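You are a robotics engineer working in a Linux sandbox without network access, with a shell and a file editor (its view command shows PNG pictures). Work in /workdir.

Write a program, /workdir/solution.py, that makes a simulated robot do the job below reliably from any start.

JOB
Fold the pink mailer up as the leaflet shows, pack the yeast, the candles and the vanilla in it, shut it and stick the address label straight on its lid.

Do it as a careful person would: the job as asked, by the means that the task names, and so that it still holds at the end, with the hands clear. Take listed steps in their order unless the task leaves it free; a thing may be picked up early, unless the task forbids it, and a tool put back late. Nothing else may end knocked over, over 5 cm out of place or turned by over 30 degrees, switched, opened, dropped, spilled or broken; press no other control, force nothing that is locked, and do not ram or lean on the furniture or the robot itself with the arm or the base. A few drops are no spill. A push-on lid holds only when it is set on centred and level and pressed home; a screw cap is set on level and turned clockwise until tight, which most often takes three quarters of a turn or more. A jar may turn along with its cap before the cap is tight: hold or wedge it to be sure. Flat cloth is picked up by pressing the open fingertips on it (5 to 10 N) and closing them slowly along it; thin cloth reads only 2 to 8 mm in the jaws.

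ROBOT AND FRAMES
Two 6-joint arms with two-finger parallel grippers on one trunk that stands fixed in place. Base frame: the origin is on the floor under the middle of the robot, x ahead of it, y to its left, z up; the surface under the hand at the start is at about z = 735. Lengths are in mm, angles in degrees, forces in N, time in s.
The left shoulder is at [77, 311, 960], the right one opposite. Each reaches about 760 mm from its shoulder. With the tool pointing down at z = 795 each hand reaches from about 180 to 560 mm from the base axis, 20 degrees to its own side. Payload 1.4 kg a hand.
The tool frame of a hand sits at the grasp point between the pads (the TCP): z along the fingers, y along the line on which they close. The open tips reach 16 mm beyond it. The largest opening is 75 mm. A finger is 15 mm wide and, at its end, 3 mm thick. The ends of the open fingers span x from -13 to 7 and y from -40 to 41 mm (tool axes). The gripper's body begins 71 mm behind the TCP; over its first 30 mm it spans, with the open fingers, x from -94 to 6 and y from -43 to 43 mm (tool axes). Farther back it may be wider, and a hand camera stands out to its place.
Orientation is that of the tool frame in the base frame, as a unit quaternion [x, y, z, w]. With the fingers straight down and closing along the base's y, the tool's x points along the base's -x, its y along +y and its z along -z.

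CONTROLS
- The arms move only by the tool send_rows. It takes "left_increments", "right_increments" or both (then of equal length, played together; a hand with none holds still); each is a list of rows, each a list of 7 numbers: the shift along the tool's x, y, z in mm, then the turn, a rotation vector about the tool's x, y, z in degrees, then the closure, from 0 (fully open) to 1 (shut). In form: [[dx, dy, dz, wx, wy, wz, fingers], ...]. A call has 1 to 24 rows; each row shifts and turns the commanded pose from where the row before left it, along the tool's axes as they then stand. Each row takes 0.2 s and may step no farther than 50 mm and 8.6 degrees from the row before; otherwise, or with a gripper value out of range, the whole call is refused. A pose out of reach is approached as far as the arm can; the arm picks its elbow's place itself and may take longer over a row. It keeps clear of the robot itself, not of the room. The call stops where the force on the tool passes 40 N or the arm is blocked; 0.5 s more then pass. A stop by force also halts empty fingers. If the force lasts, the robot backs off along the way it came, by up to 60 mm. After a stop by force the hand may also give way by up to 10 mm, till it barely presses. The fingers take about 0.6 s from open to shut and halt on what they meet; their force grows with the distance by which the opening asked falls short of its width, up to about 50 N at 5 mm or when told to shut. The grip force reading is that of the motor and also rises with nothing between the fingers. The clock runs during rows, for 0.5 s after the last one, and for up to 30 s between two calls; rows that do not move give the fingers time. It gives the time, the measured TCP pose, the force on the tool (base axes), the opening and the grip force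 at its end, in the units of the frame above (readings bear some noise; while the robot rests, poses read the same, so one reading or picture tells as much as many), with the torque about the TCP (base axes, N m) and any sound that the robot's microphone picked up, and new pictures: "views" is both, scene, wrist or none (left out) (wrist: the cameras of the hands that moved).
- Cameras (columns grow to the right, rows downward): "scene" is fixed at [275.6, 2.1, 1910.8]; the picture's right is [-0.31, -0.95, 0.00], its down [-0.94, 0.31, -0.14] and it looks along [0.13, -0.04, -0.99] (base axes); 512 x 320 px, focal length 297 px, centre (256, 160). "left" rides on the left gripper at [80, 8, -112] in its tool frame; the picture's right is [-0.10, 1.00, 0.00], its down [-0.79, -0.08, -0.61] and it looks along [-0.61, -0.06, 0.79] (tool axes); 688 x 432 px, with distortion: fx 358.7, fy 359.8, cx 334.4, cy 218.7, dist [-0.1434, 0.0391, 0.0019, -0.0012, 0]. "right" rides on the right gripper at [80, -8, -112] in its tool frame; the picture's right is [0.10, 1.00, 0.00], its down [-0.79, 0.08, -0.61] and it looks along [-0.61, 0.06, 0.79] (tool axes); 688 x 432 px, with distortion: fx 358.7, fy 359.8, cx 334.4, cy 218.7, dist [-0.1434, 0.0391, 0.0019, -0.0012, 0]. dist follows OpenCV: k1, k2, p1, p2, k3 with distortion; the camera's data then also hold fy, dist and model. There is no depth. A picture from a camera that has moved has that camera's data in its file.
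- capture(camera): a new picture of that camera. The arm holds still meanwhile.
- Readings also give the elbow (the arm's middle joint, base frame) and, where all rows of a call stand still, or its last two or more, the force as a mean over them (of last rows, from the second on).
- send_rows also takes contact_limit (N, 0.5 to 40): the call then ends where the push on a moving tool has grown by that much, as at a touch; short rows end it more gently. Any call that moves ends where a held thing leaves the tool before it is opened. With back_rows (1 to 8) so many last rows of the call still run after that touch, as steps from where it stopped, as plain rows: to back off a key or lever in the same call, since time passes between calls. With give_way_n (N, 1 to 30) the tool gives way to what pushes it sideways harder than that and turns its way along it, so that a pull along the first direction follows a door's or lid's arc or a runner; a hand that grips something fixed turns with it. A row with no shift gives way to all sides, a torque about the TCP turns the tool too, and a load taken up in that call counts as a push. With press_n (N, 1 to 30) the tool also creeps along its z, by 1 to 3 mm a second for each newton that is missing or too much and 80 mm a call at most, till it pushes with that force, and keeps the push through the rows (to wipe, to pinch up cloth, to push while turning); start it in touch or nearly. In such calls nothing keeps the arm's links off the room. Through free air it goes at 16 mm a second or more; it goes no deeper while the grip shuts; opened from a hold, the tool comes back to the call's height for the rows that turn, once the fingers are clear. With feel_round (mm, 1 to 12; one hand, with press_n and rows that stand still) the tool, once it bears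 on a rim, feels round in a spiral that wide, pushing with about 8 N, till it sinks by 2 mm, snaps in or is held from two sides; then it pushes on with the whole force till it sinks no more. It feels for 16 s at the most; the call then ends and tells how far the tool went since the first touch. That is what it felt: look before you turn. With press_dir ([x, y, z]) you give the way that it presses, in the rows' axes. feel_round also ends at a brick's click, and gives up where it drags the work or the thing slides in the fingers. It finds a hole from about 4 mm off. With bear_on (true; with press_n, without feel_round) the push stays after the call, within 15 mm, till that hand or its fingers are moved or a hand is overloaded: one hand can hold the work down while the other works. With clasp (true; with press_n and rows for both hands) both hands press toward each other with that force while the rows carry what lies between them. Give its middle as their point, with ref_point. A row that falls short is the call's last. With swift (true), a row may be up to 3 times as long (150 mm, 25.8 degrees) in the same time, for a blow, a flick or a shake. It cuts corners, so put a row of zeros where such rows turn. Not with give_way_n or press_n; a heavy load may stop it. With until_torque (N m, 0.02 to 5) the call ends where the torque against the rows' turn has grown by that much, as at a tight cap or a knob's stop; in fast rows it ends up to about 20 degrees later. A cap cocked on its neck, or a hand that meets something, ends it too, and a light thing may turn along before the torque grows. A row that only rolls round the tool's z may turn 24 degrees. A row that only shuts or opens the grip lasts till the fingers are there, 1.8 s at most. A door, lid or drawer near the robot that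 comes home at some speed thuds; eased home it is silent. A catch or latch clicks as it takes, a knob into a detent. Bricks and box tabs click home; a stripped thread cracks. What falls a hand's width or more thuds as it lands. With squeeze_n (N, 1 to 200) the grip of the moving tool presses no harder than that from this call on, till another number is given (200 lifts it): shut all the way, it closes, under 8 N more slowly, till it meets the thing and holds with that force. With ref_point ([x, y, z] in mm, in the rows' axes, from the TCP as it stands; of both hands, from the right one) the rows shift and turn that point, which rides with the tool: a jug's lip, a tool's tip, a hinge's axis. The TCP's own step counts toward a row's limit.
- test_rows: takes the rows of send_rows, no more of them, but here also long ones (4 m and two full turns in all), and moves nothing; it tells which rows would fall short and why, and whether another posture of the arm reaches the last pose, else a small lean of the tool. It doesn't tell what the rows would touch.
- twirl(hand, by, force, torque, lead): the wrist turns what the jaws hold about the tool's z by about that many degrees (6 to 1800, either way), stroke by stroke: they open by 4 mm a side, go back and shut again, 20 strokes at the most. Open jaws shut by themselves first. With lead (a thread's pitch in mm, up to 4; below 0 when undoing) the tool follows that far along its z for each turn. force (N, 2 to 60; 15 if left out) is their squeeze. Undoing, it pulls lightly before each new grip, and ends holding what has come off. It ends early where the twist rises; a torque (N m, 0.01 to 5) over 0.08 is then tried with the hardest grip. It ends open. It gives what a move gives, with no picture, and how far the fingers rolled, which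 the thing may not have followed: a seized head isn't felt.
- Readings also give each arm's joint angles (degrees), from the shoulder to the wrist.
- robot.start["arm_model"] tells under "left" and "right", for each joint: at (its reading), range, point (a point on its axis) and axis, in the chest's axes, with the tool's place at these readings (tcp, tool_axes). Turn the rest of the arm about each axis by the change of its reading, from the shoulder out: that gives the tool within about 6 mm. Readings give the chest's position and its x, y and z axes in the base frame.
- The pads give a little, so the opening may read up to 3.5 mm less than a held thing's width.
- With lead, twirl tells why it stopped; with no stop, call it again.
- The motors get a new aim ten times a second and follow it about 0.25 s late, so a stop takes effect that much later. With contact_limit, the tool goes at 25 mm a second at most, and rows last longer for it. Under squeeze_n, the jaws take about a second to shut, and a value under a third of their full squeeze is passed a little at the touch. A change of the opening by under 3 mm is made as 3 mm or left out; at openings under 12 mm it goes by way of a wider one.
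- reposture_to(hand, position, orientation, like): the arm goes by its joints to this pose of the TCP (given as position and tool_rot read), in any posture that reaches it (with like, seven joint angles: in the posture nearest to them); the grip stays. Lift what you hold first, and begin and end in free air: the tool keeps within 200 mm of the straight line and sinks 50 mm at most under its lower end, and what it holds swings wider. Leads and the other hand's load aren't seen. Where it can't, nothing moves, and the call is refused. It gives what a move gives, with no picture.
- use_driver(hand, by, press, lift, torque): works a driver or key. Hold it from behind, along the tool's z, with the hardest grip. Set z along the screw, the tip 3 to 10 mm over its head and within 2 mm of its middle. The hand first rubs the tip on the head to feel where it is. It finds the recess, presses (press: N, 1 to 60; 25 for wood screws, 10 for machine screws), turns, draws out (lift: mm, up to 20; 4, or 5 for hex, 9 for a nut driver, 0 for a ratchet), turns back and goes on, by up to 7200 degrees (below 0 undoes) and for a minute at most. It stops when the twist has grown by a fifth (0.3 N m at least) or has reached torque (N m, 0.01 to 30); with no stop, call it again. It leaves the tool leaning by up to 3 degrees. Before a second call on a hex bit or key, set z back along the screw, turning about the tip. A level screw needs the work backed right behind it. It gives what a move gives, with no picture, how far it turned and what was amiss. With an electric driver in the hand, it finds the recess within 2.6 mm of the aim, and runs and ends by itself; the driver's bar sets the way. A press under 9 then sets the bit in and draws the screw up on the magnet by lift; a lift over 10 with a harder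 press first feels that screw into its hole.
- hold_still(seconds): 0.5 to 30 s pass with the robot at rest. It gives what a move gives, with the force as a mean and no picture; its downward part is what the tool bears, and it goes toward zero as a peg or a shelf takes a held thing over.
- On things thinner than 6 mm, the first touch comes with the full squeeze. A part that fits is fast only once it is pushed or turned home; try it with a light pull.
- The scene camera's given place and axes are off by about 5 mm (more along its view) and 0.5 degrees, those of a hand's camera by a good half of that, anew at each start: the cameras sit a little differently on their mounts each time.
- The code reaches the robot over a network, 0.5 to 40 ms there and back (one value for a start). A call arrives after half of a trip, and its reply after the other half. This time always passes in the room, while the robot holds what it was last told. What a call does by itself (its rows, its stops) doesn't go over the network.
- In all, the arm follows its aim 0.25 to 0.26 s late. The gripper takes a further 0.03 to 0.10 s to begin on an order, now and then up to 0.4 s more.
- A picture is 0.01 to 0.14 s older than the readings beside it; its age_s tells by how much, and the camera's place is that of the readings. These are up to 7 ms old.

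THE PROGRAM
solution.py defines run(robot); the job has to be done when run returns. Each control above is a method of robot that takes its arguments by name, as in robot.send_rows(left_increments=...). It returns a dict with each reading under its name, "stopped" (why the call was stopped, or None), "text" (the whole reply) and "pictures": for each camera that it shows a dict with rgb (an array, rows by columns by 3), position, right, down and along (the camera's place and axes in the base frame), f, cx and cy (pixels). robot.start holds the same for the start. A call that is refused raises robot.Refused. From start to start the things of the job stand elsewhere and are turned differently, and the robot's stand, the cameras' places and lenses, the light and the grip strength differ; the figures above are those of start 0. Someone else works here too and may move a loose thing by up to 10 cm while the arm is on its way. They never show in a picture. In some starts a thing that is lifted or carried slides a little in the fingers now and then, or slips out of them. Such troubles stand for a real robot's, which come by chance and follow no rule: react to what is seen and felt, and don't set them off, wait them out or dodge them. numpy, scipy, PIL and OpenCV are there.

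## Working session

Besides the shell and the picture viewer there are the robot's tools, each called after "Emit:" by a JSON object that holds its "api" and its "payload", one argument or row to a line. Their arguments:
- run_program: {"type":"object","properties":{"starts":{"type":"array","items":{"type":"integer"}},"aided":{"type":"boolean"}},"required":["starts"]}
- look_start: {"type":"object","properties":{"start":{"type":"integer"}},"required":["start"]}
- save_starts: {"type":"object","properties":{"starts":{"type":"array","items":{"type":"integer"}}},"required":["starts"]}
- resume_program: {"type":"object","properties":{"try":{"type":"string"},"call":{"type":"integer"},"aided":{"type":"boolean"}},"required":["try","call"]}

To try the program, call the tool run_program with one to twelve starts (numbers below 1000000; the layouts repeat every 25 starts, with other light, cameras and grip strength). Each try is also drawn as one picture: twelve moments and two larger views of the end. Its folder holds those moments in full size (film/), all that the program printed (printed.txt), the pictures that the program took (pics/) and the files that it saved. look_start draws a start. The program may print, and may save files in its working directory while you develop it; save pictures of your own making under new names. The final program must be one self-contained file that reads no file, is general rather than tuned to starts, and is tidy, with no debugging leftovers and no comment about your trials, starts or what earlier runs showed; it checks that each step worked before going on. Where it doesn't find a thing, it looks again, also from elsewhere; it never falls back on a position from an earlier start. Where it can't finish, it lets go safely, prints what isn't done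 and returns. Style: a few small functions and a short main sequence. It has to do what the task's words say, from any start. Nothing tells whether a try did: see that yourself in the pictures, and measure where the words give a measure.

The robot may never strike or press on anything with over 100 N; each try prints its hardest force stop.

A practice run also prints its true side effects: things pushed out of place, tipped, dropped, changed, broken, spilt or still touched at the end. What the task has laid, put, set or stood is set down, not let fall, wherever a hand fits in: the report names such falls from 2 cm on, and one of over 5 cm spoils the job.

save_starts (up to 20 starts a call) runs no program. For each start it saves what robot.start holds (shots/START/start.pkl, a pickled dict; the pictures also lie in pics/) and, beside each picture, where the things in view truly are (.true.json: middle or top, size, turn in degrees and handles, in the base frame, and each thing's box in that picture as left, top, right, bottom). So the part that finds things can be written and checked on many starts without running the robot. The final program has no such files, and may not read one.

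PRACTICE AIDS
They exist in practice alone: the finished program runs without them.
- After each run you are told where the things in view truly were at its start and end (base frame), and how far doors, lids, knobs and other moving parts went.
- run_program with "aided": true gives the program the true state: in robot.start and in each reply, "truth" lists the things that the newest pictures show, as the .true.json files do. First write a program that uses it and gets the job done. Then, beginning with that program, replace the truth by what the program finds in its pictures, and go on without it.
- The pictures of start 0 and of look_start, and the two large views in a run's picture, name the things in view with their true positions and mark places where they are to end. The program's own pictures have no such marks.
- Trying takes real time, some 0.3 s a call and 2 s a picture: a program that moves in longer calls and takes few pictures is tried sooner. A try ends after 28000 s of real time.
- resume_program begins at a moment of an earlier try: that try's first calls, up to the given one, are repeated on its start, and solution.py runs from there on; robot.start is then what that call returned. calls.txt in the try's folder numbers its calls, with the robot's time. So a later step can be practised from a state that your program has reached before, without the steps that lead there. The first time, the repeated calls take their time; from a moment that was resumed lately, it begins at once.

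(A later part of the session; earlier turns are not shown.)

```bash
cd /workdir; for s in 2 13 16; do echo "#### $s"; awk '/== crease the front/{f=1} /== raise the back/{f=0} f' runs/079_start$s/log.txt | cut -c1-190 | head -36; done
```

```text
#### 2
== crease the front wall  resume call 358  t=565
  #363 pinched r tip -60,63,4 err -4,3,1 F 1,-1,27 w 68.3 M411,-47 y1 t0 B=41 Ri=21
  #366 rolled r tip -61,63,7 err -3,3,4 F -1,-0,25 w 64.8 M411,-47 y1 t0 B=41 F=42 Ri=21
  held True
#376 look16 [412.5 -46.5   0.8] off [ 0.9 -0.4  0.2] F=20 B=41 Li=21 Ri=21 
== raise the front wall  resume call 377  t=602
  #383 front 24 r tip -126,59,16 err 0,-1,3 F 1,-2,-1 w 0.0 M412,-46 y1 t0 B=41 F=21
  #384 front 37 r tip -121,61,25 err -3,1,-1 F -3,0,-2 w 0.0 M412,-46 y1 t0 B=41 F=29
  #385 front 49 r tip -114,63,33 err -6,3,-3 F -5,3,-1 w 0.0 M414,-47 y2 t0 B=41 F=38
  #386 front 49 r tip -113,63,34 err -5,3,-2 F -5,1,1 w 0.0 M414,-47 y2 t0 B=41 F=39
  #387 front 49 r tip -113,64,33 err -6,4,-3 F -10,5,6 w 0.0 M414,-47 y2 t0 B=41 F=38
trouble: the front panel did not give way
#400 look17 [414.1 -46.5   1.6] off [ 0.5  0.6 -0. ] F=20 B=41 Li=21 Ri=21 
  #407 front 24 r tip -127,61,13 err -1,1,-0 F 0,1,-0 w 0.0 M414,-47 y2 t0 B=41 F=20
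  #408 front 37 r tip -120,62,27 err -2,2,1 F -3,1,-3 w 0.0 M414,-47 y2 t0 B=41 F=32
  #409 front 49 r tip -114,63,33 err -7,3,-3 F -6,-0,-1 w 0.0 M414,-47 y2 t0 B=41 F=40
  #410 front 49 r tip -114,64,33 err -7,4,-3 F -10,4,4 w 0.0 M414,-47 y2 t0 B=41 F=40
  #411 front 49 r tip -112,64,33 err -5,4,-3 F -9,5,6 w 0.0 M415,-47 y3 t0 B=41 F=40
trouble: the front panel did not give way
#424 look18 [415.2 -46.7   2.1] off [ 0.6  0.4 -0.5] F=20 B=41 Li=21 Ri=21 
  #431 front 24 r tip -126,59,15 err -0,-1,2 F -0,-1,-1 w 0.0 M415,-47 y3 t0 B=41 F=21
  #432 front 37 r tip -122,60,25 err -4,0,-1 F -2,1,-4 w 0.0 M415,-47 y3 t0 B=41 F=31
  #433 front 49 r tip -113,63,34 err -6,3,-2 F -7,1,0 w 0.0 M416,-48 y3 t0 B=41 F=40
  #434 front 49 r tip -113,63,34 err -5,3,-2 F -8,4,3 w 0.0 M416,-48 y3 t0 B=41 F=40
  #435 front 49 r tip -113,63,33 err -5,3,-3 F -9,3,3 w 0.0 M417,-48 y3 t0 B=41 F=40
trouble: the front panel did not give way
#448 look19 [416.5 -47.3   2.7] off [-0.1  0.8  0.1] F=20 B=41 Li=21 Ri=21 
  #455 front 24 r tip -128,61,13 err -2,1,-1 F -2,-1,-0 w 0.0 M417,-48 y3 t0 B=41 F=18
  #456 front 37 r tip -121,61,28 err -3,1,2 F -3,0,-3 w 0.0 M417,-48 y3 t0 B=41 F=33
  #457 front 49 r tip -114,65,32 err -7,5,-4 F -7,4,-1 w 0.0 M419,-48 y5 t0 B=41 F=38
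  #458 front 49 r tip -113,65,33 err -5,5,-3 F -9,3,2 w 0.0 M419,-48 y5 t0 B=41 F=38
  #459 front 49 r tip -112,64,33 err -5,4,-3 F -10,5,4 w 0.0 M419,-48 y5 t0 B=41 F=38
trouble: the front panel did not give way
#472 look20 [419.3 -47.6   3.9] off [ 0.7  0.4 -0.7] F=20 B=41 Li=21 Ri=21 
FAILED raise the front wall #472 the fold stays at 20 degrees ['step'] M419,-48 y5 t0 Li=21 Ri=21
#### 13
== crease the front wall  resume call 322  t=507
  #327 pinched r tip -60,61,0 err -4,1,-3 F 1,-1,24 w 68.6 M427,-36 y2 t0 B=40 Ri=22
  #330 rolled r tip -60,63,4 err -2,3,1 F 0,-1,23 w 65.0 M427,-36 y2 t0 B=40 F=42 Ri=22
  held True
#340 look14 [427.9 -36.6   2. ] off [ 0.4 -0.6  0.4] F=20 B=40 Li=21 Ri=22 
== raise the front wall  resume call 341  t=544
  #347 front 24 r tip -125,61,16 err 2,1,2 F -0,-0,-4 w 0.0 M427,-36 y2 t0 B=40 F=22
  #348 front 37 r tip -121,63,24 err -3,3,-2 F -3,1,-3 w 0.0 M427,-36 y2 t0 B=40 F=29
  #349 front 49 r tip -115,64,33 err -7,4,-3 F -6,3,-0 w 0.0 M427,-36 y2 t0 B=40 F=38
  #350 front 49 r tip -113,64,34 err -6,4,-2 F -6,-0,0 w 0.0 M427,-36 y2 t0 B=40 F=39
  #351 front 49 r tip -114,64,31 err -7,4,-5 F -8,3,5 w 0.0 M428,-36 y2 t0 B=40 F=37
trouble: the front panel did not give way
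#364 look15 [428.1 -35.6   2.1] off [-0.4  0.3  0.5] F=20 B=40 Li=21 Ri=22 
  #371 front 24 r tip -126,62,13 err 0,2,-0 F -3,-0,-0 w 0.0 M428,-36 y2 t0 B=40 F=20
  #372 front 37 r tip -120,63,25 err -2,3,-1 F -3,1,-3 w 0.0 M428,-36 y2 t0 B=40 F=30
  #373 front 49 r tip -116,64,32 err -8,4,-4 F -6,2,-2 w 0.0 M428,-36 y2 t0 B=40 F=37
  #374 front 49 r tip -115,64,32 err -7,4,-4 F -9,3,1 w 0.0 M428,-36 y2 t0 B=40 F=37
  #375 front 49 r tip -114,65,32 err -7,5,-4 F -11,5,5 w 0.0 M428,-36 y2 t0 B=40 F=38
trouble: the front panel did not give way
#388 look16 [427.9 -35.7   2.1] off [-0.6  0.2  0.5] F=20 B=40 Li=21 Ri=22 
  #395 front 24 r tip -127,60,13 err -0,-0,0 F -2,-0,2 w 0.0 M428,-36 y2 t0 B=40 F=20
  #396 front 37 r tip -121,61,26 err -3,1,-0 F -3,1,-3 w 0.0 M428,-36 y2 t0 B=40 F=31
  #397 front 49 r tip -117,62,32 err -9,2,-4 F -6,1,-2 w 0.0 M428,-36 y2 t0 B=40 F=37
  #398 front 49 r tip -114,63,34 err -6,3,-2 F -11,3,2 w 0.0 M428,-36 y2 t0 B=40 F=40
  #399 front 49 r tip -113,64,33 err -5,4,-3 F -11,5,5 w 0.0 M429,-36 y3 t0 B=40 F=39
trouble: the front panel did not give way
#412 look17 [429.7 -35.9   2.6] off [0.2 0.  0. ] F=20 B=40 Li=21 Ri=22 
  #419 front 24 r tip -126,60,15 err 0,0,1 F 0,-1,-1 w 0.0 M429,-36 y3 t0 B=40 F=20
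  #420 front 37 r tip -121,61,24 err -3,1,-2 F -1,0,-2 w 0.0 M429,-36 y3 t0 B=40 F=29
  #421 front 49 r tip -115,63,33 err -7,3,-3 F -7,2,-1 w 0.0 M430,-37 y3 t0 B=40 F=38
  #422 front 49 r tip -115,63,32 err -7,3,-4 F -11,3,4 w 0.0 M430,-37 y3 t0 B=40 F=38
  #423 front 49 r tip -114,64,32 err -6,4,-4 F -11,3,2 w 0.0 M430,-37 y3 t0 B=40 F=38
trouble: the front panel did not give way
#436 look18 [430.5 -36.3   2.9] off [0.  0.6 0.3] F=20 B=40 Li=21 Ri=22 
FAILED raise the front wall #436 the fold stays at 20 degrees ['step'] M430,-37 y3 t0 Li=21 Ri=22
#### 16
== crease the front wall  resume call 316  t=488
  #321 pinched r tip -58,66,3 err -3,6,-0 F 1,1,27 w 71.1 M420,-1 y1 t0 B=42 Ri=21
  #324 rolled r tip -60,64,6 err -4,4,3 F -2,-1,26 w 64.9 M421,-1 y1 t0 B=42 F=42 Ri=21
  held True
#334 look14 [423.2  -2.2   0.6] off [ 1.8 -1.  -0.3] F=20 B=42 Li=21 Ri=21 
== raise the front wall  resume call 335  t=526
  #341 front 24 r tip -128,61,12 err -2,1,-1 F -1,0,0 w 0.0 M421,-1 y1 t0 B=42 F=20
  #342 front 37 r tip -121,63,25 err -3,3,-1 F -3,1,-3 w 0.0 M421,-1 y1 t0 B=42 F=32
  #343 front 49 r tip -115,63,33 err -7,3,-3 F -6,2,-0 w 0.0 M421,-1 y1 t0 B=42 F=41
  #344 front 49 r tip -111,64,33 err -4,4,-3 F -10,4,6 w 0.0 M423,-1 y1 t0 B=42 F=42
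  #345 front 49 r tip -111,64,34 err -4,4,-2 F -10,5,5 w 0.0 M423,-1 y1 t0 B=42 F=42
trouble: the front panel did not give way
#358 look15 [425.4  -0.5   1.4] off [2.  0.6 0.5] F=21 B=42 Li=21 Ri=21 
  #365 front 24 r tip -128,59,13 err -1,-1,0 F -1,1,-2 w 0.0 M423,-1 y1 t0 B=42 F=21
  #366 front 37 r tip -120,60,27 err -2,0,1 F -4,-1,-1 w 0.0 M423,-1 y1 t0 B=42 F=34
  #367 front 49 r tip -113,60,35 err -6,0,-1 F -6,1,0 w 0.0 M423,-1 y1 t0 B=42 F=43
  #368 front 49 r tip -112,61,34 err -5,1,-2 F -9,3,4 w 0.0 M424,-1 y2 t0 B=42 F=43
  #369 front 49 r tip -110,62,34 err -2,2,-2 F -10,3,5 w 0.0 M426,-0 y2 t0 B=42 F=43
  #370 front 62 r tip -87,62,48 err 8,2,5 F -5,1,0 w 0.0 M429,-0 y4 t0 B=42 F=63
  #371 front 74 r tip -66,60,52 err 15,-0,5 F -6,2,1 w 0.0 M429,-0 y4 t0 B=42 F=82
  #372 front 87 r tip -66,58,50 err 3,-2,1 F -5,-0,1 w 0.0 M429,-0 y4 t0 B=42 F=82
  #373 front 99 r tip -61,58,49 err -3,-2,-1 F -7,2,3 w 0.0 M429,-0 y4 t0 B=42 F=88
  #374 front 112 r tip -48,57,49 err -1,-3,1 F -5,0,2 w 0.0 M429,-0 y4 t0 B=42 F=103
  #375 front 124 r tip -36,57,45 err 2,-3,1 F -5,-1,3 w 0.0 M429,-0 y4 t0 B=42 F=119
  #376 front 137 r tip -25,56,37 err 3,-4,-1 F -6,-0,4 w 0.0 M429,-0 y4 t0 B=42 F=135
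  #377 front 150 r tip -22,57,35 err -2,-3,5 F -6,-1,10 w 0.0 M429,-0 y4 t0 B=42 F=139 eLF=-8 eRF=-8
  #378 front 150 r tip -19,57,32 err 1,-3,2 F -8,-1,12 w 0.0 M429,-0 y4 t0 B=42 F=143 eLF=-17 eRF=-17
  #379 front 150 r tip -19,57,32 err 1,-3,1 F -5,-2,12 w 0.0 M429,-0 y4 t0 B=42 F=144 eLF=-20 eRF=-20
  #380 front 150 r tip -19,57,32 err 1,-3,1 F -5,-2,11 w 0.0 M429,-0 y4 t0 B=42 F=144 eLF=-21 eRF=-21
  #383 front left r tip -97,61,69 err -2,1,1 F 0,-1,-1 w 0.0 M429,-0 y4 t0 B=42 F=85 eLF=-9 eRF=-9
#394 look16 [431.6   0.3   3.7] off [ 2.2  0.4 -0.2] F=85 B=42 eLF=-9 Li=21 eRF=-9(+4) Ri=21 
```

```bash
cd /workdir; for s in 0 3 4 7; do echo "#### $s"; awk '/== lock the left/{f=1} f{print} f&&/trouble/{exit}' runs/079_start$s/log.txt | sed 's/ t0//; s/eRB=[0-9]* //; s/eRF=[0-9]* *//; s/Ri=[0-9]* //' | cut -c1-170 ; done
```

```text
#### 0
== lock the left wall  resume call 555  t=892
  #558 gripped r tip 46,104,51 err -0,-1,-2 F -0,0,1 w 2.0 M410,-42 y1 B=59 F=84 eLB=89 
  #559 anchored r tip 23,99,37 err 3,3,-1 F -1,1,15 w 2.0 M412,-42 y1 B=92 F=84 eLB=89 
  #563 side 27 l tip -10,233,18 err -0,-0,-0 F -2,1,-2 w 0.0 M412,-42 y1 B=92 Li=22 
  #564 side 40 l tip -10,223,43 err 0,0,1 F 0,0,-1 w 0.0 M412,-41 y1 B=92 Li=29 Lo=6 Lt=5 
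  #565 side 53 l tip -10,208,63 err 0,-1,1 F -0,2,-1 w 0.0 M412,-41 y1 B=92 Li=38 Lo=10 Lt=9 
  #566 side 67 l tip -10,189,85 err -0,-1,-1 F 1,2,-2 w 0.0 M412,-42 y1 B=92 Li=40 Lo=21 Lt=10 
  #567 side 80 l tip -11,167,103 err -1,1,-1 F 1,1,0 w 0.0 M412,-42 y1 B=92 Li=41 Lo=33 Lt=11 
  #568 side 93 l tip -9,167,112 err 0,-1,1 F 1,-0,0 w 56.2 M412,-42 y1 B=92 Li=40 Lo=48 Lt=11 
  #569 side 107 l tip -9,148,115 err -0,-1,-0 F -1,3,1 w 72.2 M412,-42 y1 B=92 Li=42 Lo=61 Lt=11 
  #570 side 120 l tip -6,119,115 err 2,-2,-0 F -0,1,1 w 72.2 M412,-42 y1 Li=41 Lo=75 Lt=11 eLF=90 wL=-3
  #571 side 133 l tip -6,98,109 err 1,-3,2 F -1,2,-0 w 72.2 M412,-42 y1 Li=44 Lo=83 Lt=11 eLF=90 wL=-4
  #572 side 146 l tip -6,89,99 err 1,-2,2 F -0,1,3 w 72.2 M412,-42 y1 Li=52 Lo=84 Lt=12 eLB=89 eLF=90 wL=-4
  #573 side 160 l tip -6,81,86 err 1,-0,1 F 0,1,3 w 69.0 M412,-42 y1 Li=64 Lo=84 Lt=13 eLB=89 eLF=90 wL=-4
  #574 side 173 l tip -6,76,74 err 1,0,-0 F -1,3,4 w 60.1 M412,-42 y1 Li=78 Lo=84 Lt=13 eLB=89 eLF=90 wL=-3
  #575 side 186 l tip -7,75,68 err 1,0,3 F -1,3,5 w 56.2 M412,-42 y1 Li=90 Lo=84 Lt=10 eLB=89 eLF=90 wL=-3
  #576 side 200 l tip -7,78,54 err 1,2,-2 F 0,0,4 w 53.4 M412,-42 y1 Li=109 Lo=85 Lt=11 eLB=89 eLF=90 
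  #577 side 213 l tip -8,81,48 err 0,1,0 F -1,-1,3 w 49.5 M412,-42 y1 Li=120 Lo=86 Lt=10 eLB=89 eLF=89 
  #578 side 226 l tip -7,80,47 err 2,-2,7 F -1,-1,5 w 44.1 M412,-42 y1 Li=122 Lo=86 Lt=9 eLB=89 eLF=89 
  #579 side 226 l tip -7,79,43 err 3,-3,3 F -2,-1,10 w 44.1 M412,-42 y1 Li=126 Lo=87 Lt=8 eLB=89 eLF=89 
  #580 side 226 l tip -8,80,42 err 2,-2,2 F -1,-2,8 w 44.1 M412,-42 y1 Li=127 Lo=87 Lt=7 eLB=90 eLF=89 
  #581 side 240 l tip -9,87,29 err 1,0,-4 F 1,-3,4 w 39.0 M412,-42 y1 Li=138 Lo=90 Lt=15 eLB=90 eLF=90 
  #582 side 240 l tip -8,87,30 err 2,1,-3 F 3,-5,2 w 39.0 M412,-42 y1 Li=138 Lo=90 Lt=16 eLB=90 eLF=90 
  #583 side 240 l tip -11,88,32 err -2,2,-0 F 2,-5,1 w 39.0 M412,-41 y1 Li=138 Lo=90 Lt=16 eLB=90 eLF=90 
  #586 pinched w 8.6 F [-0.8 -1.6  1.8] at [-16.9  97.2  29.6] 90.4 57.7 121.8 tab 92.0 4.2 clicks 0
  #588 leant w 17.9 F [-0.1 -3.1  3.4] at [-79.6  95.2  23.3] 90.4 55.8 121.8 tab 89.8 4.4 clicks 0
  #589 TEXT stopped in row 2 (left hand): the held thing left the tool; the commanded pose is now the measured one
  #590 TEXT stopped in row 4 (left hand): the held thing left the tool; the commanded pose is now the measured one
  #593 pressed w 10.5 F [-2.2 -7.  33.5] at [-82.3  89.   13.9] 90.4 59.5 120.1 tab 92.0 4.0 clicks 0
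  #595 eased w 10.9 F [-2.8  0.8 33. ] at [-82.   91.   14.8] 90.4 59.5 119.7 tab 91.5 4.0 clicks 0
  #597 pressed w 10.9 F [-1.3 -7.2 32.3] at [-82.2  89.3  14.2] 90.4 59.8 119.8 tab 91.9 4.0 clicks 0
  #599 eased w 11.3 F [-3.   0.2 33. ] at [-82.3  90.8  14.7] 90.4 59.7 119.4 tab 91.4 4.0 clicks 0
  #601 pressed w 10.9 F [-1.8 -4.9 32.4] at [-82.4  89.3  14.2] 90.4 59.8 119.8 tab 91.9 4.0 clicks 0
  #603 eased w 10.9 F [-3.   0.6 32.8] at [-82.2  90.9  14.3] 90.4 59.7 119.4 tab 91.4 4.0 clicks 0
  #605 pressed w 10.9 F [-1.1 -8.8 31.1] at [-82.   87.8  14.2] 90.4 59.8 119.8 tab 91.9 4.0 clicks 0
  #607 eased w 11.3 F [-2.7  1.  32.1] at [-81.7  90.1  14.7] 90.4 59.9 119.7 tab 91.9 4.0 clicks 0
  #609 pressed w 10.9 F [-0.9 -6.3 31.7] at [-81.9  88.4  14.1] 90.4 60.0 119.6 tab 91.9 4.0 clicks 0
  #611 eased w 11.3 F [-3.9  1.7 34.1] at [-81.8  89.9  14.6] 90.4 60.0 119.5 tab 91.8 4.0 clicks 0
trouble: the side wall's tabs did not click
#### 3
== lock the left wall  resume call 634  t=1008
  #637 gripped r tip 43,102,52 err -0,-0,-1 F 0,-1,2 w 2.1 M426,0 y3 B=61 F=82 eLB=88 
  #638 anchored r tip 21,99,36 err 1,3,-1 F -2,-0,15 w 2.1 M427,1 y2 B=92 F=82 eLB=88 
  #642 side 27 l tip -12,233,17 err -2,-1,-1 F 1,0,-2 w 0.0 M427,1 y2 B=92 Li=21 
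  #643 side 40 l tip -9,223,42 err 1,0,0 F -0,1,-3 w 0.0 M427,1 y2 B=92 Li=29 Lo=5 Lt=4 
  #644 side 53 l tip -9,207,62 err 1,-2,-0 F -1,2,-1 w 0.0 M427,1 y2 B=92 Li=38 Lo=9 Lt=9 
  #645 side 67 l tip -10,188,85 err 0,-2,-1 F -1,2,-1 w 0.0 M427,1 y2 B=92 Li=40 Lo=20 Lt=10 
  #646 side 80 l tip -10,166,103 err -0,0,-1 F 0,1,-1 w 0.0 M427,1 y2 B=92 Li=41 Lo=32 Lt=11 
  #647 side 93 l tip -8,168,112 err 0,-0,1 F -1,2,0 w 55.9 M427,1 y2 B=92 Li=40 Lo=48 Lt=10 
  #648 side 107 l tip -8,147,116 err 0,-2,0 F -2,2,1 w 72.0 M427,1 y2 B=92 Li=41 Lo=61 Lt=11 
  #649 side 120 l tip -7,118,115 err 1,-3,-0 F -1,1,0 w 72.0 M427,1 y2 Li=41 Lo=75 Lt=11 eLF=90 wL=-2
  #650 side 133 l tip -8,98,108 err -1,-2,0 F 1,1,1 w 72.0 M427,1 y2 Li=43 Lo=83 Lt=11 eLF=90 wL=-3
  #651 side 146 l tip -8,90,98 err -1,-2,1 F -0,1,2 w 72.0 M427,1 y2 Li=52 Lo=84 Lt=13 eLB=89 eLF=90 wL=-3
  #652 side 160 l tip -7,82,86 err -0,0,0 F -1,2,4 w 69.0 M427,1 y2 Li=63 Lo=84 Lt=13 eLB=89 eLF=90 wL=-3
  #653 side 173 l tip -7,78,74 err -0,2,-0 F -1,1,4 w 62.1 M427,1 y2 Li=77 Lo=84 Lt=13 eLB=89 eLF=90 wL=-3
  #654 side 186 l tip -8,76,64 err -0,1,-1 F 0,1,2 w 58.2 M427,1 y2 Li=92 Lo=85 Lt=12 eLB=89 eLF=90 
  #655 side 200 l tip -8,76,55 err -0,0,-1 F -0,1,3 w 55.2 M427,1 y2 Li=105 Lo=86 Lt=12 eLB=89 eLF=90 
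  #656 side 213 l tip -8,80,48 err 1,0,-0 F 0,-2,3 w 51.3 M427,1 y2 Li=118 Lo=86 Lt=10 eLB=89 eLF=89 
  #657 side 226 l tip -7,77,46 err 3,-5,6 F -1,-1,3 w 42.6 M427,1 y2 F=82 Li=125 Lo=88 Lt=6 eLB=90 eLF=89 
  #658 side 226 l tip -7,78,42 err 2,-4,2 F -1,-2,7 w 42.1 M427,1 y2 F=83 Li=128 Lo=88 Lt=7 eLB=90 eLF=89 
  #659 side 240 l tip -7,85,34 err 2,-2,1 F 1,-4,4 w 36.1 M427,1 y2 Li=136 Lo=90 Lt=15 eLB=90 eLF=90 
  #660 side 240 l tip -8,87,32 err 2,1,-1 F 3,-5,2 w 39.6 M427,1 y2 Li=135 Lo=90 Lt=18 eLB=90 eLF=90 
  #661 side 240 l tip -9,87,32 err 1,1,-1 F 1,-4,-1 w 39.6 M427,1 y2 Li=135 Lo=90 Lt=18 eLB=90 eLF=90 
  #664 pinched w 8.7 F [-0.8  0.1  2.5] at [-14.1  97.2  28.6] 90.4 57.3 122.2 tab 92.0 4.2 clicks 0
  #666 leant w 19.1 F [ 0.6 -3.9  0.7] at [-82.2  94.1  23.4] 90.4 56.7 121.6 tab 90.6 4.3 clicks 0
  #667 TEXT stopped in row 2 (left hand): the held thing left the tool; the commanded pose is now the measured one
  #669 TEXT stopped in row 17 (left hand): the force on the tool passed its limit at 40 N (the readings are from after the stop); the commanded pose is now the measured o
trouble: stopped in row 17 (left hand): the force on the tool passed its limit at 40 N (the readings are from after the stop); the commanded pose is now the measured one
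#### 4
== lock the left wall  resume call 725  t=1170
  #727 gripped r tip 47,104,52 err 1,1,-2 F -0,-1,1 w 2.1 M410,-16 y-0 B=59 F=85 eLB=88 
  #728 anchored r tip 22,101,38 err 2,4,0 F -3,1,16 w 2.1 M411,-16 y-0 B=92 F=85 eLB=88 
  #732 side 27 l tip -10,234,18 err -0,1,0 F 1,1,-0 w 0.0 M411,-16 y-0 B=92 Li=22 
  #733 side 40 l tip -7,224,41 err 3,0,-0 F -1,3,-1 w 0.0 M412,-15 y-1 B=92 Li=32 Lo=4 Lt=6 
  #734 side 53 l tip -8,208,64 err 2,-1,1 F 0,2,-2 w 0.0 M412,-15 y-1 B=92 Li=38 Lo=11 Lt=9 
  #735 side 67 l tip -11,187,84 err -1,-3,-2 F -0,2,-1 w 0.0 M412,-16 y-0 B=92 Li=43 Lo=20 Lt=11 
  #736 side 80 l tip -12,166,105 err -2,0,1 F -2,2,-1 w 0.0 M412,-16 y-0 B=92 Li=39 Lo=36 Lt=10 
  #737 side 93 l tip -11,176,109 err -3,8,-2 F 2,2,1 w 56.5 M411,-16 y-0 B=92 Li=41 Lt=10 
  #738 side 93 l tip -12,175,107 err -3,7,-4 F -4,5,1 w 56.3 M411,-17 y-0 B=92 Li=43 Lo=42 Lt=11 
  #739 side 93 l tip -11,174,108 err -2,6,-3 F -1,5,0 w 56.2 M411,-17 y-0 B=92 Li=43 Lo=42 Lt=11 
trouble: the side panel did not give way
#### 7
== lock the left wall  resume call 511  t=826
  #514 gripped r tip 45,103,50 err 0,-1,-2 F -0,0,-0 w 2.2 M413,-56 y3 B=60 F=87 eLB=90 
  #515 anchored r tip 21,97,37 err 1,1,0 F -4,1,18 w 2.2 M414,-55 y3 B=92 F=87 eLB=90 
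  #519 side 27 l tip -8,232,19 err 2,-1,1 F 1,1,-1 w 0.0 M414,-55 y3 B=92 Li=21 
  #520 side 40 l tip -9,224,41 err 1,1,-0 F 1,1,-3 w 0.0 M414,-55 y3 B=92 Li=27 Lo=6 Lt=4 
  #521 side 53 l tip -10,209,62 err -0,0,-0 F -0,1,-2 w 0.0 M413,-56 y3 B=92 Li=35 Lo=11 Lt=8 
  #522 side 67 l tip -12,189,84 err -2,-1,-2 F 2,2,-3 w 0.0 M413,-56 y4 B=92 Li=40 Lo=20 Lt=10 
  #523 side 80 l tip -11,165,104 err -1,-1,0 F 1,1,-2 w 0.0 M413,-56 y4 B=92 Li=41 Lo=33 Lt=11 
  #524 side 93 l tip -8,166,112 err 1,-2,1 F 2,-0,1 w 56.6 M413,-56 y4 B=92 Li=42 Lo=48 Lt=11 
  #525 side 107 l tip -7,148,115 err 1,-1,-1 F -2,2,1 w 71.4 M413,-56 y4 B=92 Li=43 Lo=59 Lt=12 
  #526 side 120 l tip -7,119,115 err 1,-2,-0 F -2,2,1 w 71.4 M413,-56 y4 Li=42 Lo=74 Lt=11 eLF=89 
  #527 side 133 l tip -7,98,109 err 1,-3,1 F -1,2,1 w 71.4 M413,-56 y4 Li=43 Lo=84 Lt=11 eLF=89 wL=-3
  #528 side 146 l tip -6,88,100 err 1,-3,3 F 1,1,3 w 71.4 M413,-56 y4 Li=49 Lo=86 Lt=12 eLB=90 eLF=89 wL=-3
  #529 side 160 l tip -5,81,87 err 2,-1,1 F -0,1,3 w 68.5 M413,-56 y4 Li=60 Lo=86 Lt=13 eLB=90 eLF=89 wL=-3
  #530 side 173 l tip -6,77,73 err 1,1,-1 F 2,-0,3 w 59.8 M413,-56 y4 Li=78 Lo=85 Lt=13 eLB=90 eLF=89 wL=-3
  #531 side 186 l tip -11,81,58 err -3,6,-7 F -0,1,2 w 57.0 M413,-56 y4 Li=102 Lo=83 Lt=12 eLB=90 eLF=89 
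  #532 side 200 l tip -11,79,57 err -2,3,1 F 0,1,3 w 52.8 M413,-56 y4 Li=106 Lo=83 Lt=11 eLB=90 eLF=89 
  #533 side 213 l tip -8,79,49 err 1,-1,1 F -0,-2,3 w 50.2 M413,-56 y4 Li=118 Lo=84 Lt=9 eLB=89 eLF=89 
  #534 side 226 l tip -9,78,49 err 1,-4,9 F -3,-2,7 w 45.4 M413,-56 y4 Li=123 Lo=85 Lt=4 eLB=89 eLF=89 
  #535 side 226 l tip -8,78,48 err 1,-4,8 F -7,-0,19 w 45.4 M413,-56 y4 Li=123 Lo=85 Lt=5 eLB=89 eLF=89 
  #536 side 226 l tip -8,78,47 err 1,-4,7 F -8,-0,18 w 45.4 M413,-56 y4 Li=123 Lo=85 Lt=5 eLB=89 eLF=89 
trouble: the side panel did not give way
```

```bash
cd /workdir; grep -n "95.3" solution.py src_078/*.py dev/e*.py | cut -c1-200; grep -n "arm.use((" solution.py src_078/d_fold.py; for r in 078_start1 078_start10 078_start12 078_start16 058_start17 055_start17; do echo "## $r"; grep -hE "pinched w|leant|pressed|eased|seated" runs/$r/log.txt | cut -c1-150 | head -7; done; ls runs | grep 078
```

```text
solution.py:961:        return side((-42, 95.3, height), hand(180, -45, 0), (0, out, -press))
src_078/d_fold.py:159:        return side((-42, 95.3, height), hand(180, -45, 0), (0, out, -press))
dev/e15.py:5:    b.go(L,M((-42,95.3,17),hand(180,-45,0),(0,0,-12))); L.sync(); tab(b,L,'held')
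solution.py:964:    arm.use((47, 0, -47))
solution.py:1385:    arm.use((4, 0, 0))
src_078/d_fold.py:162:    arm.use((47, 0, -47))
## 078_start1
  #471 pinched w 9.0 F [-1.6  3.   3.1] at [-9.6 97.6 30.4] 90.4 55.9 123.5 tab 92.0 4.4 clicks 0
  #473 leant w 18.0 F [-1.1 -2.7  1.4] at [-52.8  98.6  27.2] 90.4 52.1 122.8 tab 86.9 5.0 clicks 0
  #476 pressed w 10.8 F [-3.9 -6.1 33. ] at [-53.6  96.4  18.1] 89.9 76.1 104.1 tab 91.9 2.2 clicks 0
  #478 eased w 11.2 F [-3.3 -1.1 30.4] at [-55.   95.5  16.9] 90.1 88.8 91.4 tab 91.7 0.6 clicks 2
  #479 seated w 11.2 F [-4.3  1.6 15.6] at [-49.2  94.5  21.2] 90.4 89.3 90.4 tab 91.1 0.5 clicks 2
## 078_start10
## 078_start12
## 078_start16
## 058_start17
#261 pinched w 8.6 g 40.6 F [-1.1 -2.8  3.2] at [-10.   94.8  30.1] 90.4 57.7 121.8 tab 91.96 4.20 [425.0, -32.0, 737.0] 0
#263 leant w 17.8 g 1.0 F [0.7 1.7 0.6] at [-47.9  95.1  29.3] 90.3 44.6 125.5 tab 81.77 6.42 [425.0, -32.0, 737.0] 0
#267 pressed w 10.4 g 0.0 F [-1.1  5.7 30.8] at [-46.7  98.8  19.3] 89.6 90.9 89.5 tab 91.98 0.44 [427.0, -33.0, 736.0] 0
#269 eased w 11.0 g 0.9 F [-1.2 -1.2 31.5] at [-47.8  98.2  18.6] 89.7 92.8 87.5 tab 91.87 0.19 [427.0, -33.0, 736.0] 0
#270 seated w 11.0 g 0.5 F [-1.2 -0.3 13. ] at [-44.8  95.2  21.8] 89.6 92.7 87.5 tab 91.75 0.22 [427.0, -33.0, 736.0] 0
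## 055_start17
#211 leant w 18.0 g 0.3 F [ 0.2 -1.7  1.4] at [-51.5  97.8  24.5] 90.3 53.4 121.7 tab 87.00 4.86 [423.0, -32.0, 736.0] 0
078_start1
078_start10
078_start12
078_start16
078_start20
078_start3
078_start5
078_start8
```

```bash
cd /workdir; grep -h "anchored" runs/0[345]*_start17/log.txt | cut -c1-170 | tail -8; grep -n -A16 "^def anchor" src_078/d_fold.py | tail -8; for s in 10 12 14 16 24; do echo "#### $s"; awk '/== lock the left/{f=1} f{print} f&&/trouble/{exit}' runs/079_start$s/log.txt | sed 's/ t0//; s/eRB=[0-9]* //; s/eRF=[0-9]* *//; s/Ri=[0-9]* //' | cut -c1-170 | tail -7 ; done
```

```text
#176 anchored l tip 19,99,35 err -1,3,-3 F 2,1,18 w 2.3 M428,-29,736 y6 t0 B=87 F=79 Li=21 eLB=89 eLF=84
#168 anchored r tip 20,96,38 err -0,-0,1 F -2,1,18 w 2.3 M422,-32,736 y5 t0 B=88 F=92 Ri=21 eLB=81 eLF=-36 eRB=90 eRF=-36
#172 anchored r tip -14,107,13 err -33,10,-25 F 0,2,16 w 0.0 M421,-37,736 y3 t0 B=29 F=86 Ri=21 eLF=-13 eRF=-13
#172 anchored r tip 20,96,36 err 0,-1,-1 F 2,-0,11 w 2.3 M420,-33,736 y5 t0 B=85 F=87 Ri=21 eLB=89 eLF=-13 eRB=90 eRF=-13
145-    arm.use()
146-    bot.travel(arm, at(back, 78, 110), grip=0.35)
147-    bot.land(arm, at(back, 78), 35 * Z)
148-    bot.jaws(arm, 0, squeeze_n=40)
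149-    show(bot, arm, side, 'gripped')
150-    bot.go(arm, at(90, 88, press=4), at(91, 88, press=14), step=4)
151-    show(bot, arm, side, 'anchored')
152-
#### 10
  #604 side 53 l tip -10,208,64 err -0,-1,2 F -1,2,-1 w 0.0 M438,-49 y1 B=92 Li=38 Lo=11 Lt=9 
  #605 side 67 l tip -11,188,87 err -1,-1,1 F -2,2,-0 w 0.0 M438,-49 y1 B=92 Li=41 Lo=22 Lt=10 
  #606 side 80 l tip -9,166,105 err 1,0,1 F -1,2,0 w 0.0 M438,-49 y1 B=92 Li=42 Lo=33 Lt=11 
  #607 side 93 l tip -7,175,108 err 2,7,-3 F 1,2,-0 w 56.1 M438,-49 y-0 B=92 Li=45 Lo=41 Lt=12 
  #608 side 93 l tip -7,174,108 err 1,6,-3 F 1,3,-1 w 55.8 M438,-49 y-0 B=92 Li=45 Lo=41 Lt=12 
  #609 side 93 l tip -7,173,109 err 1,5,-2 F 1,3,-0 w 55.8 M438,-49 y-0 B=92 Li=45 Lo=41 Lt=12 
trouble: the side panel did not give way
#### 12
  #597 side 133 l tip -6,97,111 err 2,-3,3 F -1,2,1 w 71.8 M411,-49 y-0 Li=48 Lo=48 Lt=8 eLF=89 
  #598 side 146 l tip -8,94,95 err -1,3,-2 F -0,2,4 w 71.8 M411,-49 y-0 Li=55 Lo=52 Lt=11 eLB=89 eLF=89 
  #599 side 160 l tip -7,90,82 err -1,8,-4 F -1,3,4 w 68.0 M411,-49 y-0 Li=98 Lo=48 Lt=14 eLB=89 eLF=89 
  #600 side 173 l tip -7,88,79 err -0,13,4 F -5,9,14 w 62.4 M411,-49 y-0 Li=106 Lo=49 Lt=13 eLB=89 eLF=91 
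  #601 side 173 l tip -1,84,79 err 6,8,4 F -5,10,16 w 59.6 M414,-53 y-1 Li=106 Lo=50 Lt=13 eLB=89 eLF=92 
  #602 side 173 l tip -1,83,78 err 6,8,4 F -7,14,25 w 59.8 M414,-53 y-1 Li=106 Lo=50 Lt=13 eLB=89 eLF=92 
trouble: the side panel did not give way
#### 14
  #649 side 173 l tip -9,81,70 err -2,5,-4 F 0,1,2 w 59.7 M416,-41 y-0 Li=87 Lo=80 Lt=13 eLB=91 eLF=90 
  #650 side 186 l tip -9,83,60 err -2,8,-5 F -0,1,3 w 55.8 M416,-41 y-0 Li=103 Lo=79 Lt=12 eLB=91 eLF=90 
  #651 side 200 l tip -9,77,59 err -1,0,3 F -1,2,4 w 52.6 M416,-41 y-0 Li=104 Lo=83 Lt=11 eLB=91 eLF=98 
  #652 side 213 l tip -8,75,59 err 1,-5,11 F -4,2,9 w 50.7 M416,-41 y-0 Li=110 Lo=86 Lt=5 eLB=91 eLF=101 
  #653 side 213 l tip -8,76,57 err 1,-4,9 F -5,1,16 w 50.7 M416,-41 y-0 Li=110 Lo=86 Lt=5 eLB=91 eLF=101 
  #654 side 213 l tip -8,75,55 err 1,-5,7 F -7,1,18 w 50.7 M416,-41 y-0 F=83 Li=111 Lo=88 Lt=5 eLB=91 eLF=104 
trouble: the side panel did not give way
#### 16
  #580 side 173 l tip -9,81,70 err -2,5,-5 F -0,1,2 w 61.7 M423,-10 y1 Li=91 Lo=76 Lt=12 eLB=90 eLF=90 
  #581 side 186 l tip -11,80,62 err -4,5,-3 F 0,1,0 w 57.6 M423,-10 y1 Li=102 Lo=76 Lt=11 eLB=90 eLF=90 
  #582 side 200 l tip -11,79,59 err -3,2,3 F -1,3,5 w 54.7 M423,-10 y1 Li=106 Lo=77 Lt=10 eLB=90 eLF=93 
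  #583 side 213 l tip -10,75,58 err -2,-5,10 F -7,4,13 w 53.0 M423,-10 y1 Li=113 Lo=81 Lt=3 eLB=90 eLF=100 
  #584 side 213 l tip -9,76,55 err -0,-4,7 F -7,3,18 w 52.9 M423,-10 y1 Li=114 Lo=83 Lt=3 eLB=90 eLF=102 
  #585 side 213 l tip -10,75,53 err -1,-5,5 F -9,3,23 w 51.3 M423,-10 y1 F=88 Li=118 Lo=84 eLB=90 eLF=103 
trouble: the side panel did not give way
#### 24
  #605 side 173 l tip -5,78,76 err 2,3,2 F 1,2,5 w 60.1 M426,-50 y3 Li=82 Lo=80 Lt=11 eLB=89 eLF=90 wL=-3
  #606 side 186 l tip -5,77,65 err 3,3,0 F 1,2,4 w 57.4 M426,-50 y3 Li=96 Lo=81 Lt=10 eLB=89 eLF=90 wL=-2
  #607 side 200 l tip -13,78,53 err -5,2,-3 F -1,-0,2 w 53.5 M426,-50 y3 Li=112 Lo=82 Lt=10 eLB=89 eLF=90 
  #608 side 213 l tip -11,77,54 err -2,-3,6 F -1,-0,7 w 49.8 M426,-50 y3 Li=115 Lo=82 Lt=8 eLB=89 eLF=90 
  #609 side 213 l tip -10,77,53 err -1,-3,5 F -3,-0,10 w 49.8 M426,-50 y3 Li=117 Lo=82 Lt=6 eLB=89 eLF=90 
  #610 side 213 l tip -10,77,52 err -1,-3,4 F -5,-0,13 w 49.8 M426,-50 y3 Li=117 Lo=82 Lt=6 eLB=89 eLF=90 
trouble: the side panel did not give way
```

```bash
cd /workdir; grep -hE "side [0-9]+" runs/078_start1/log.txt | sed 's/ t0//' | cut -c1-150 | sed -n 9,22p; echo; grep -hE "side [0-9]+" runs/058_start17/log.txt | sed 's/ t0//' | cut -c1-190 | tail -13
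```

```text
  #458 side 133 l tip -8,96,108 err -1,-5,0 F -3,2,0 w 71.9 M426,-38 y1 F=81 Li=40 Lo=90 Lt=8 Ri=21 eLF=90 eRF=-10
  #459 side 146 l tip -7,90,99 err -0,-1,2 F 1,-0,2 w 71.9 M426,-38 y1 F=81 Li=46 Lo=90 Lt=10 Ri=21 eLF=91 eRF=-10
  #460 side 160 l tip -7,82,86 err -0,0,1 F 1,-0,2 w 66.0 M426,-38 y1 F=81 Li=57 Lo=90 Lt=13 Ri=21 eLF=90 eRF=-10
  #461 side 173 l tip -7,76,73 err -0,1,-2 F -0,0,2 w 62.0 M426,-38 y1 F=81 Li=73 Lo=90 Lt=13 Ri=21 eLF=90 eRF=-10
  #462 side 186 l tip -9,81,61 err -1,6,-4 F -1,2,3 w 58.3 M426,-38 y1 F=81 Li=94 Lo=87 Lt=13 Ri=21 eLF=89 eRF=-10
  #463 side 200 l tip -13,80,54 err -5,4,-2 F 0,1,2 w 54.2 M426,-38 y1 F=81 Li=108 Lo=83 Lt=11 Ri=21 eLF=88 eRF=-10
  #464 side 213 l tip -11,80,52 err -2,-0,4 F -3,2,6 w 49.0 M426,-38 y1 F=82 Li=117 Lo=87 Lt=4 Ri=21 eLF=94 eRF=-10
  #465 side 226 l tip -10,88,36 err -1,6,-4 F -0,1,2 w 44.6 M426,-38 y1 F=82 Li=134 Lo=90 Lt=11 Ri=21 eLF=90 eRF=-10
  #466 side 240 l tip -10,86,35 err -0,-1,2 F -2,-2,2 w 37.8 M426,-38 y1 F=82 Li=133 Lo=90 Lt=13 Ri=21 eLF=90 eRF=-10
  #467 side 240 l tip -10,86,33 err 0,0,0 F -4,0,4 w 37.8 M426,-38 y1 F=82 Li=133 Lo=90 Lt=15 Ri=21 eLF=90 eRF=-10
  #468 side 240 l tip -9,86,33 err 0,0,0 F -1,-2,5 w 37.8 M426,-38 y1 F=82 Li=133 Lo=90 Lt=15 Ri=21 eLF=90 eRF=-10

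#246 side 107 r tip -8,147,116 err -0,-1,-0 F 1,1,0 w 72.2 M424,-32,737 y1 B=90 Lo=90 Lt=91 Ri=40 Ro=64 Rt=10 eLF=90 eRF=90
#247 side 120 r tip -8,117,114 err 0,-4,-1 F -1,1,0 w 72.2 M424,-32,737 y1 B=90 Lo=90 Lt=91 Ri=38 Ro=80 Rt=9 eLF=90 eRF=90
#248 side 133 r tip -8,97,107 err -1,-4,-0 F 2,1,1 w 72.2 M424,-32,737 y1 B=90 Lo=90 Lt=91 Ri=37 Ro=90 Rt=9 eLF=90 eRF=90
#249 side 146 r tip -7,91,97 err -0,-0,1 F -1,0,2 w 72.2 M424,-32,736 y1 B=90 Lo=90 Lt=91 Ri=44 Ro=90 Rt=12 eLF=90 eRF=90
#250 side 160 r tip -7,83,85 err -0,1,-1 F 0,1,2 w 66.1 M424,-32,736 y1 B=90 Lo=90 Lt=91 Ri=57 Ro=90 Rt=14 eLF=90 eRF=90
#251 side 173 r tip -8,78,72 err -1,2,-2 F 1,1,3 w 60.1 M424,-32,736 y1 B=90 F=89 Lo=90 Lt=91 Ri=72 Ro=90 Rt=14 eLF=90 eRF=90
#252 side 186 r tip -8,78,61 err -1,3,-3 F -1,-0,2 w 57.2 M424,-32,736 y1 B=90 F=89 Lo=90 Lt=91 Ri=90 Ro=90 Rt=13 eLF=90 eRF=90
#253 side 200 r tip -10,79,56 err -2,3,-0 F -2,1,1 w 53.3 M424,-32,736 y1 B=90 F=89 Lo=90 Lt=91 Ri=105 Ro=84 Rt=12 eLF=90 eRF=90
#254 side 213 r tip -9,82,52 err -0,2,4 F -3,1,4 w 49.5 M424,-32,736 y1 B=90 F=89 Lo=90 Lt=91 Ri=115 Ro=83 Rt=9 eLF=90 eRF=90
#255 side 226 r tip -9,87,35 err 1,5,-5 F -2,-0,1 w 43.7 M424,-32,736 y1 B=90 F=89 Lo=90 Lt=91 Ri=135 Ro=89 Rt=10 eLF=90 eRF=90
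#256 side 240 r tip -9,90,34 err 1,3,1 F -1,-0,2 w 37.1 M424,-32,736 y1 B=90 F=89 Lo=90 Lt=91 Ri=140 Ro=90 Rt=11 eLF=90 eRF=90
#257 side 240 r tip -9,87,33 err 1,1,0 F -0,-0,2 w 37.1 M424,-32,736 y1 B=90 F=89 Lo=90 Lt=91 Ri=140 Ro=90 Rt=10 eLF=90 eRF=90
#258 side 240 r tip -9,88,33 err 1,2,0 F -0,-1,0 w 37.1 M424,-32,736 y1 B=90 F=89 Lo=90 Lt=91 Ri=140 Ro=90 Rt=10 eLF=90 eRF=90
```

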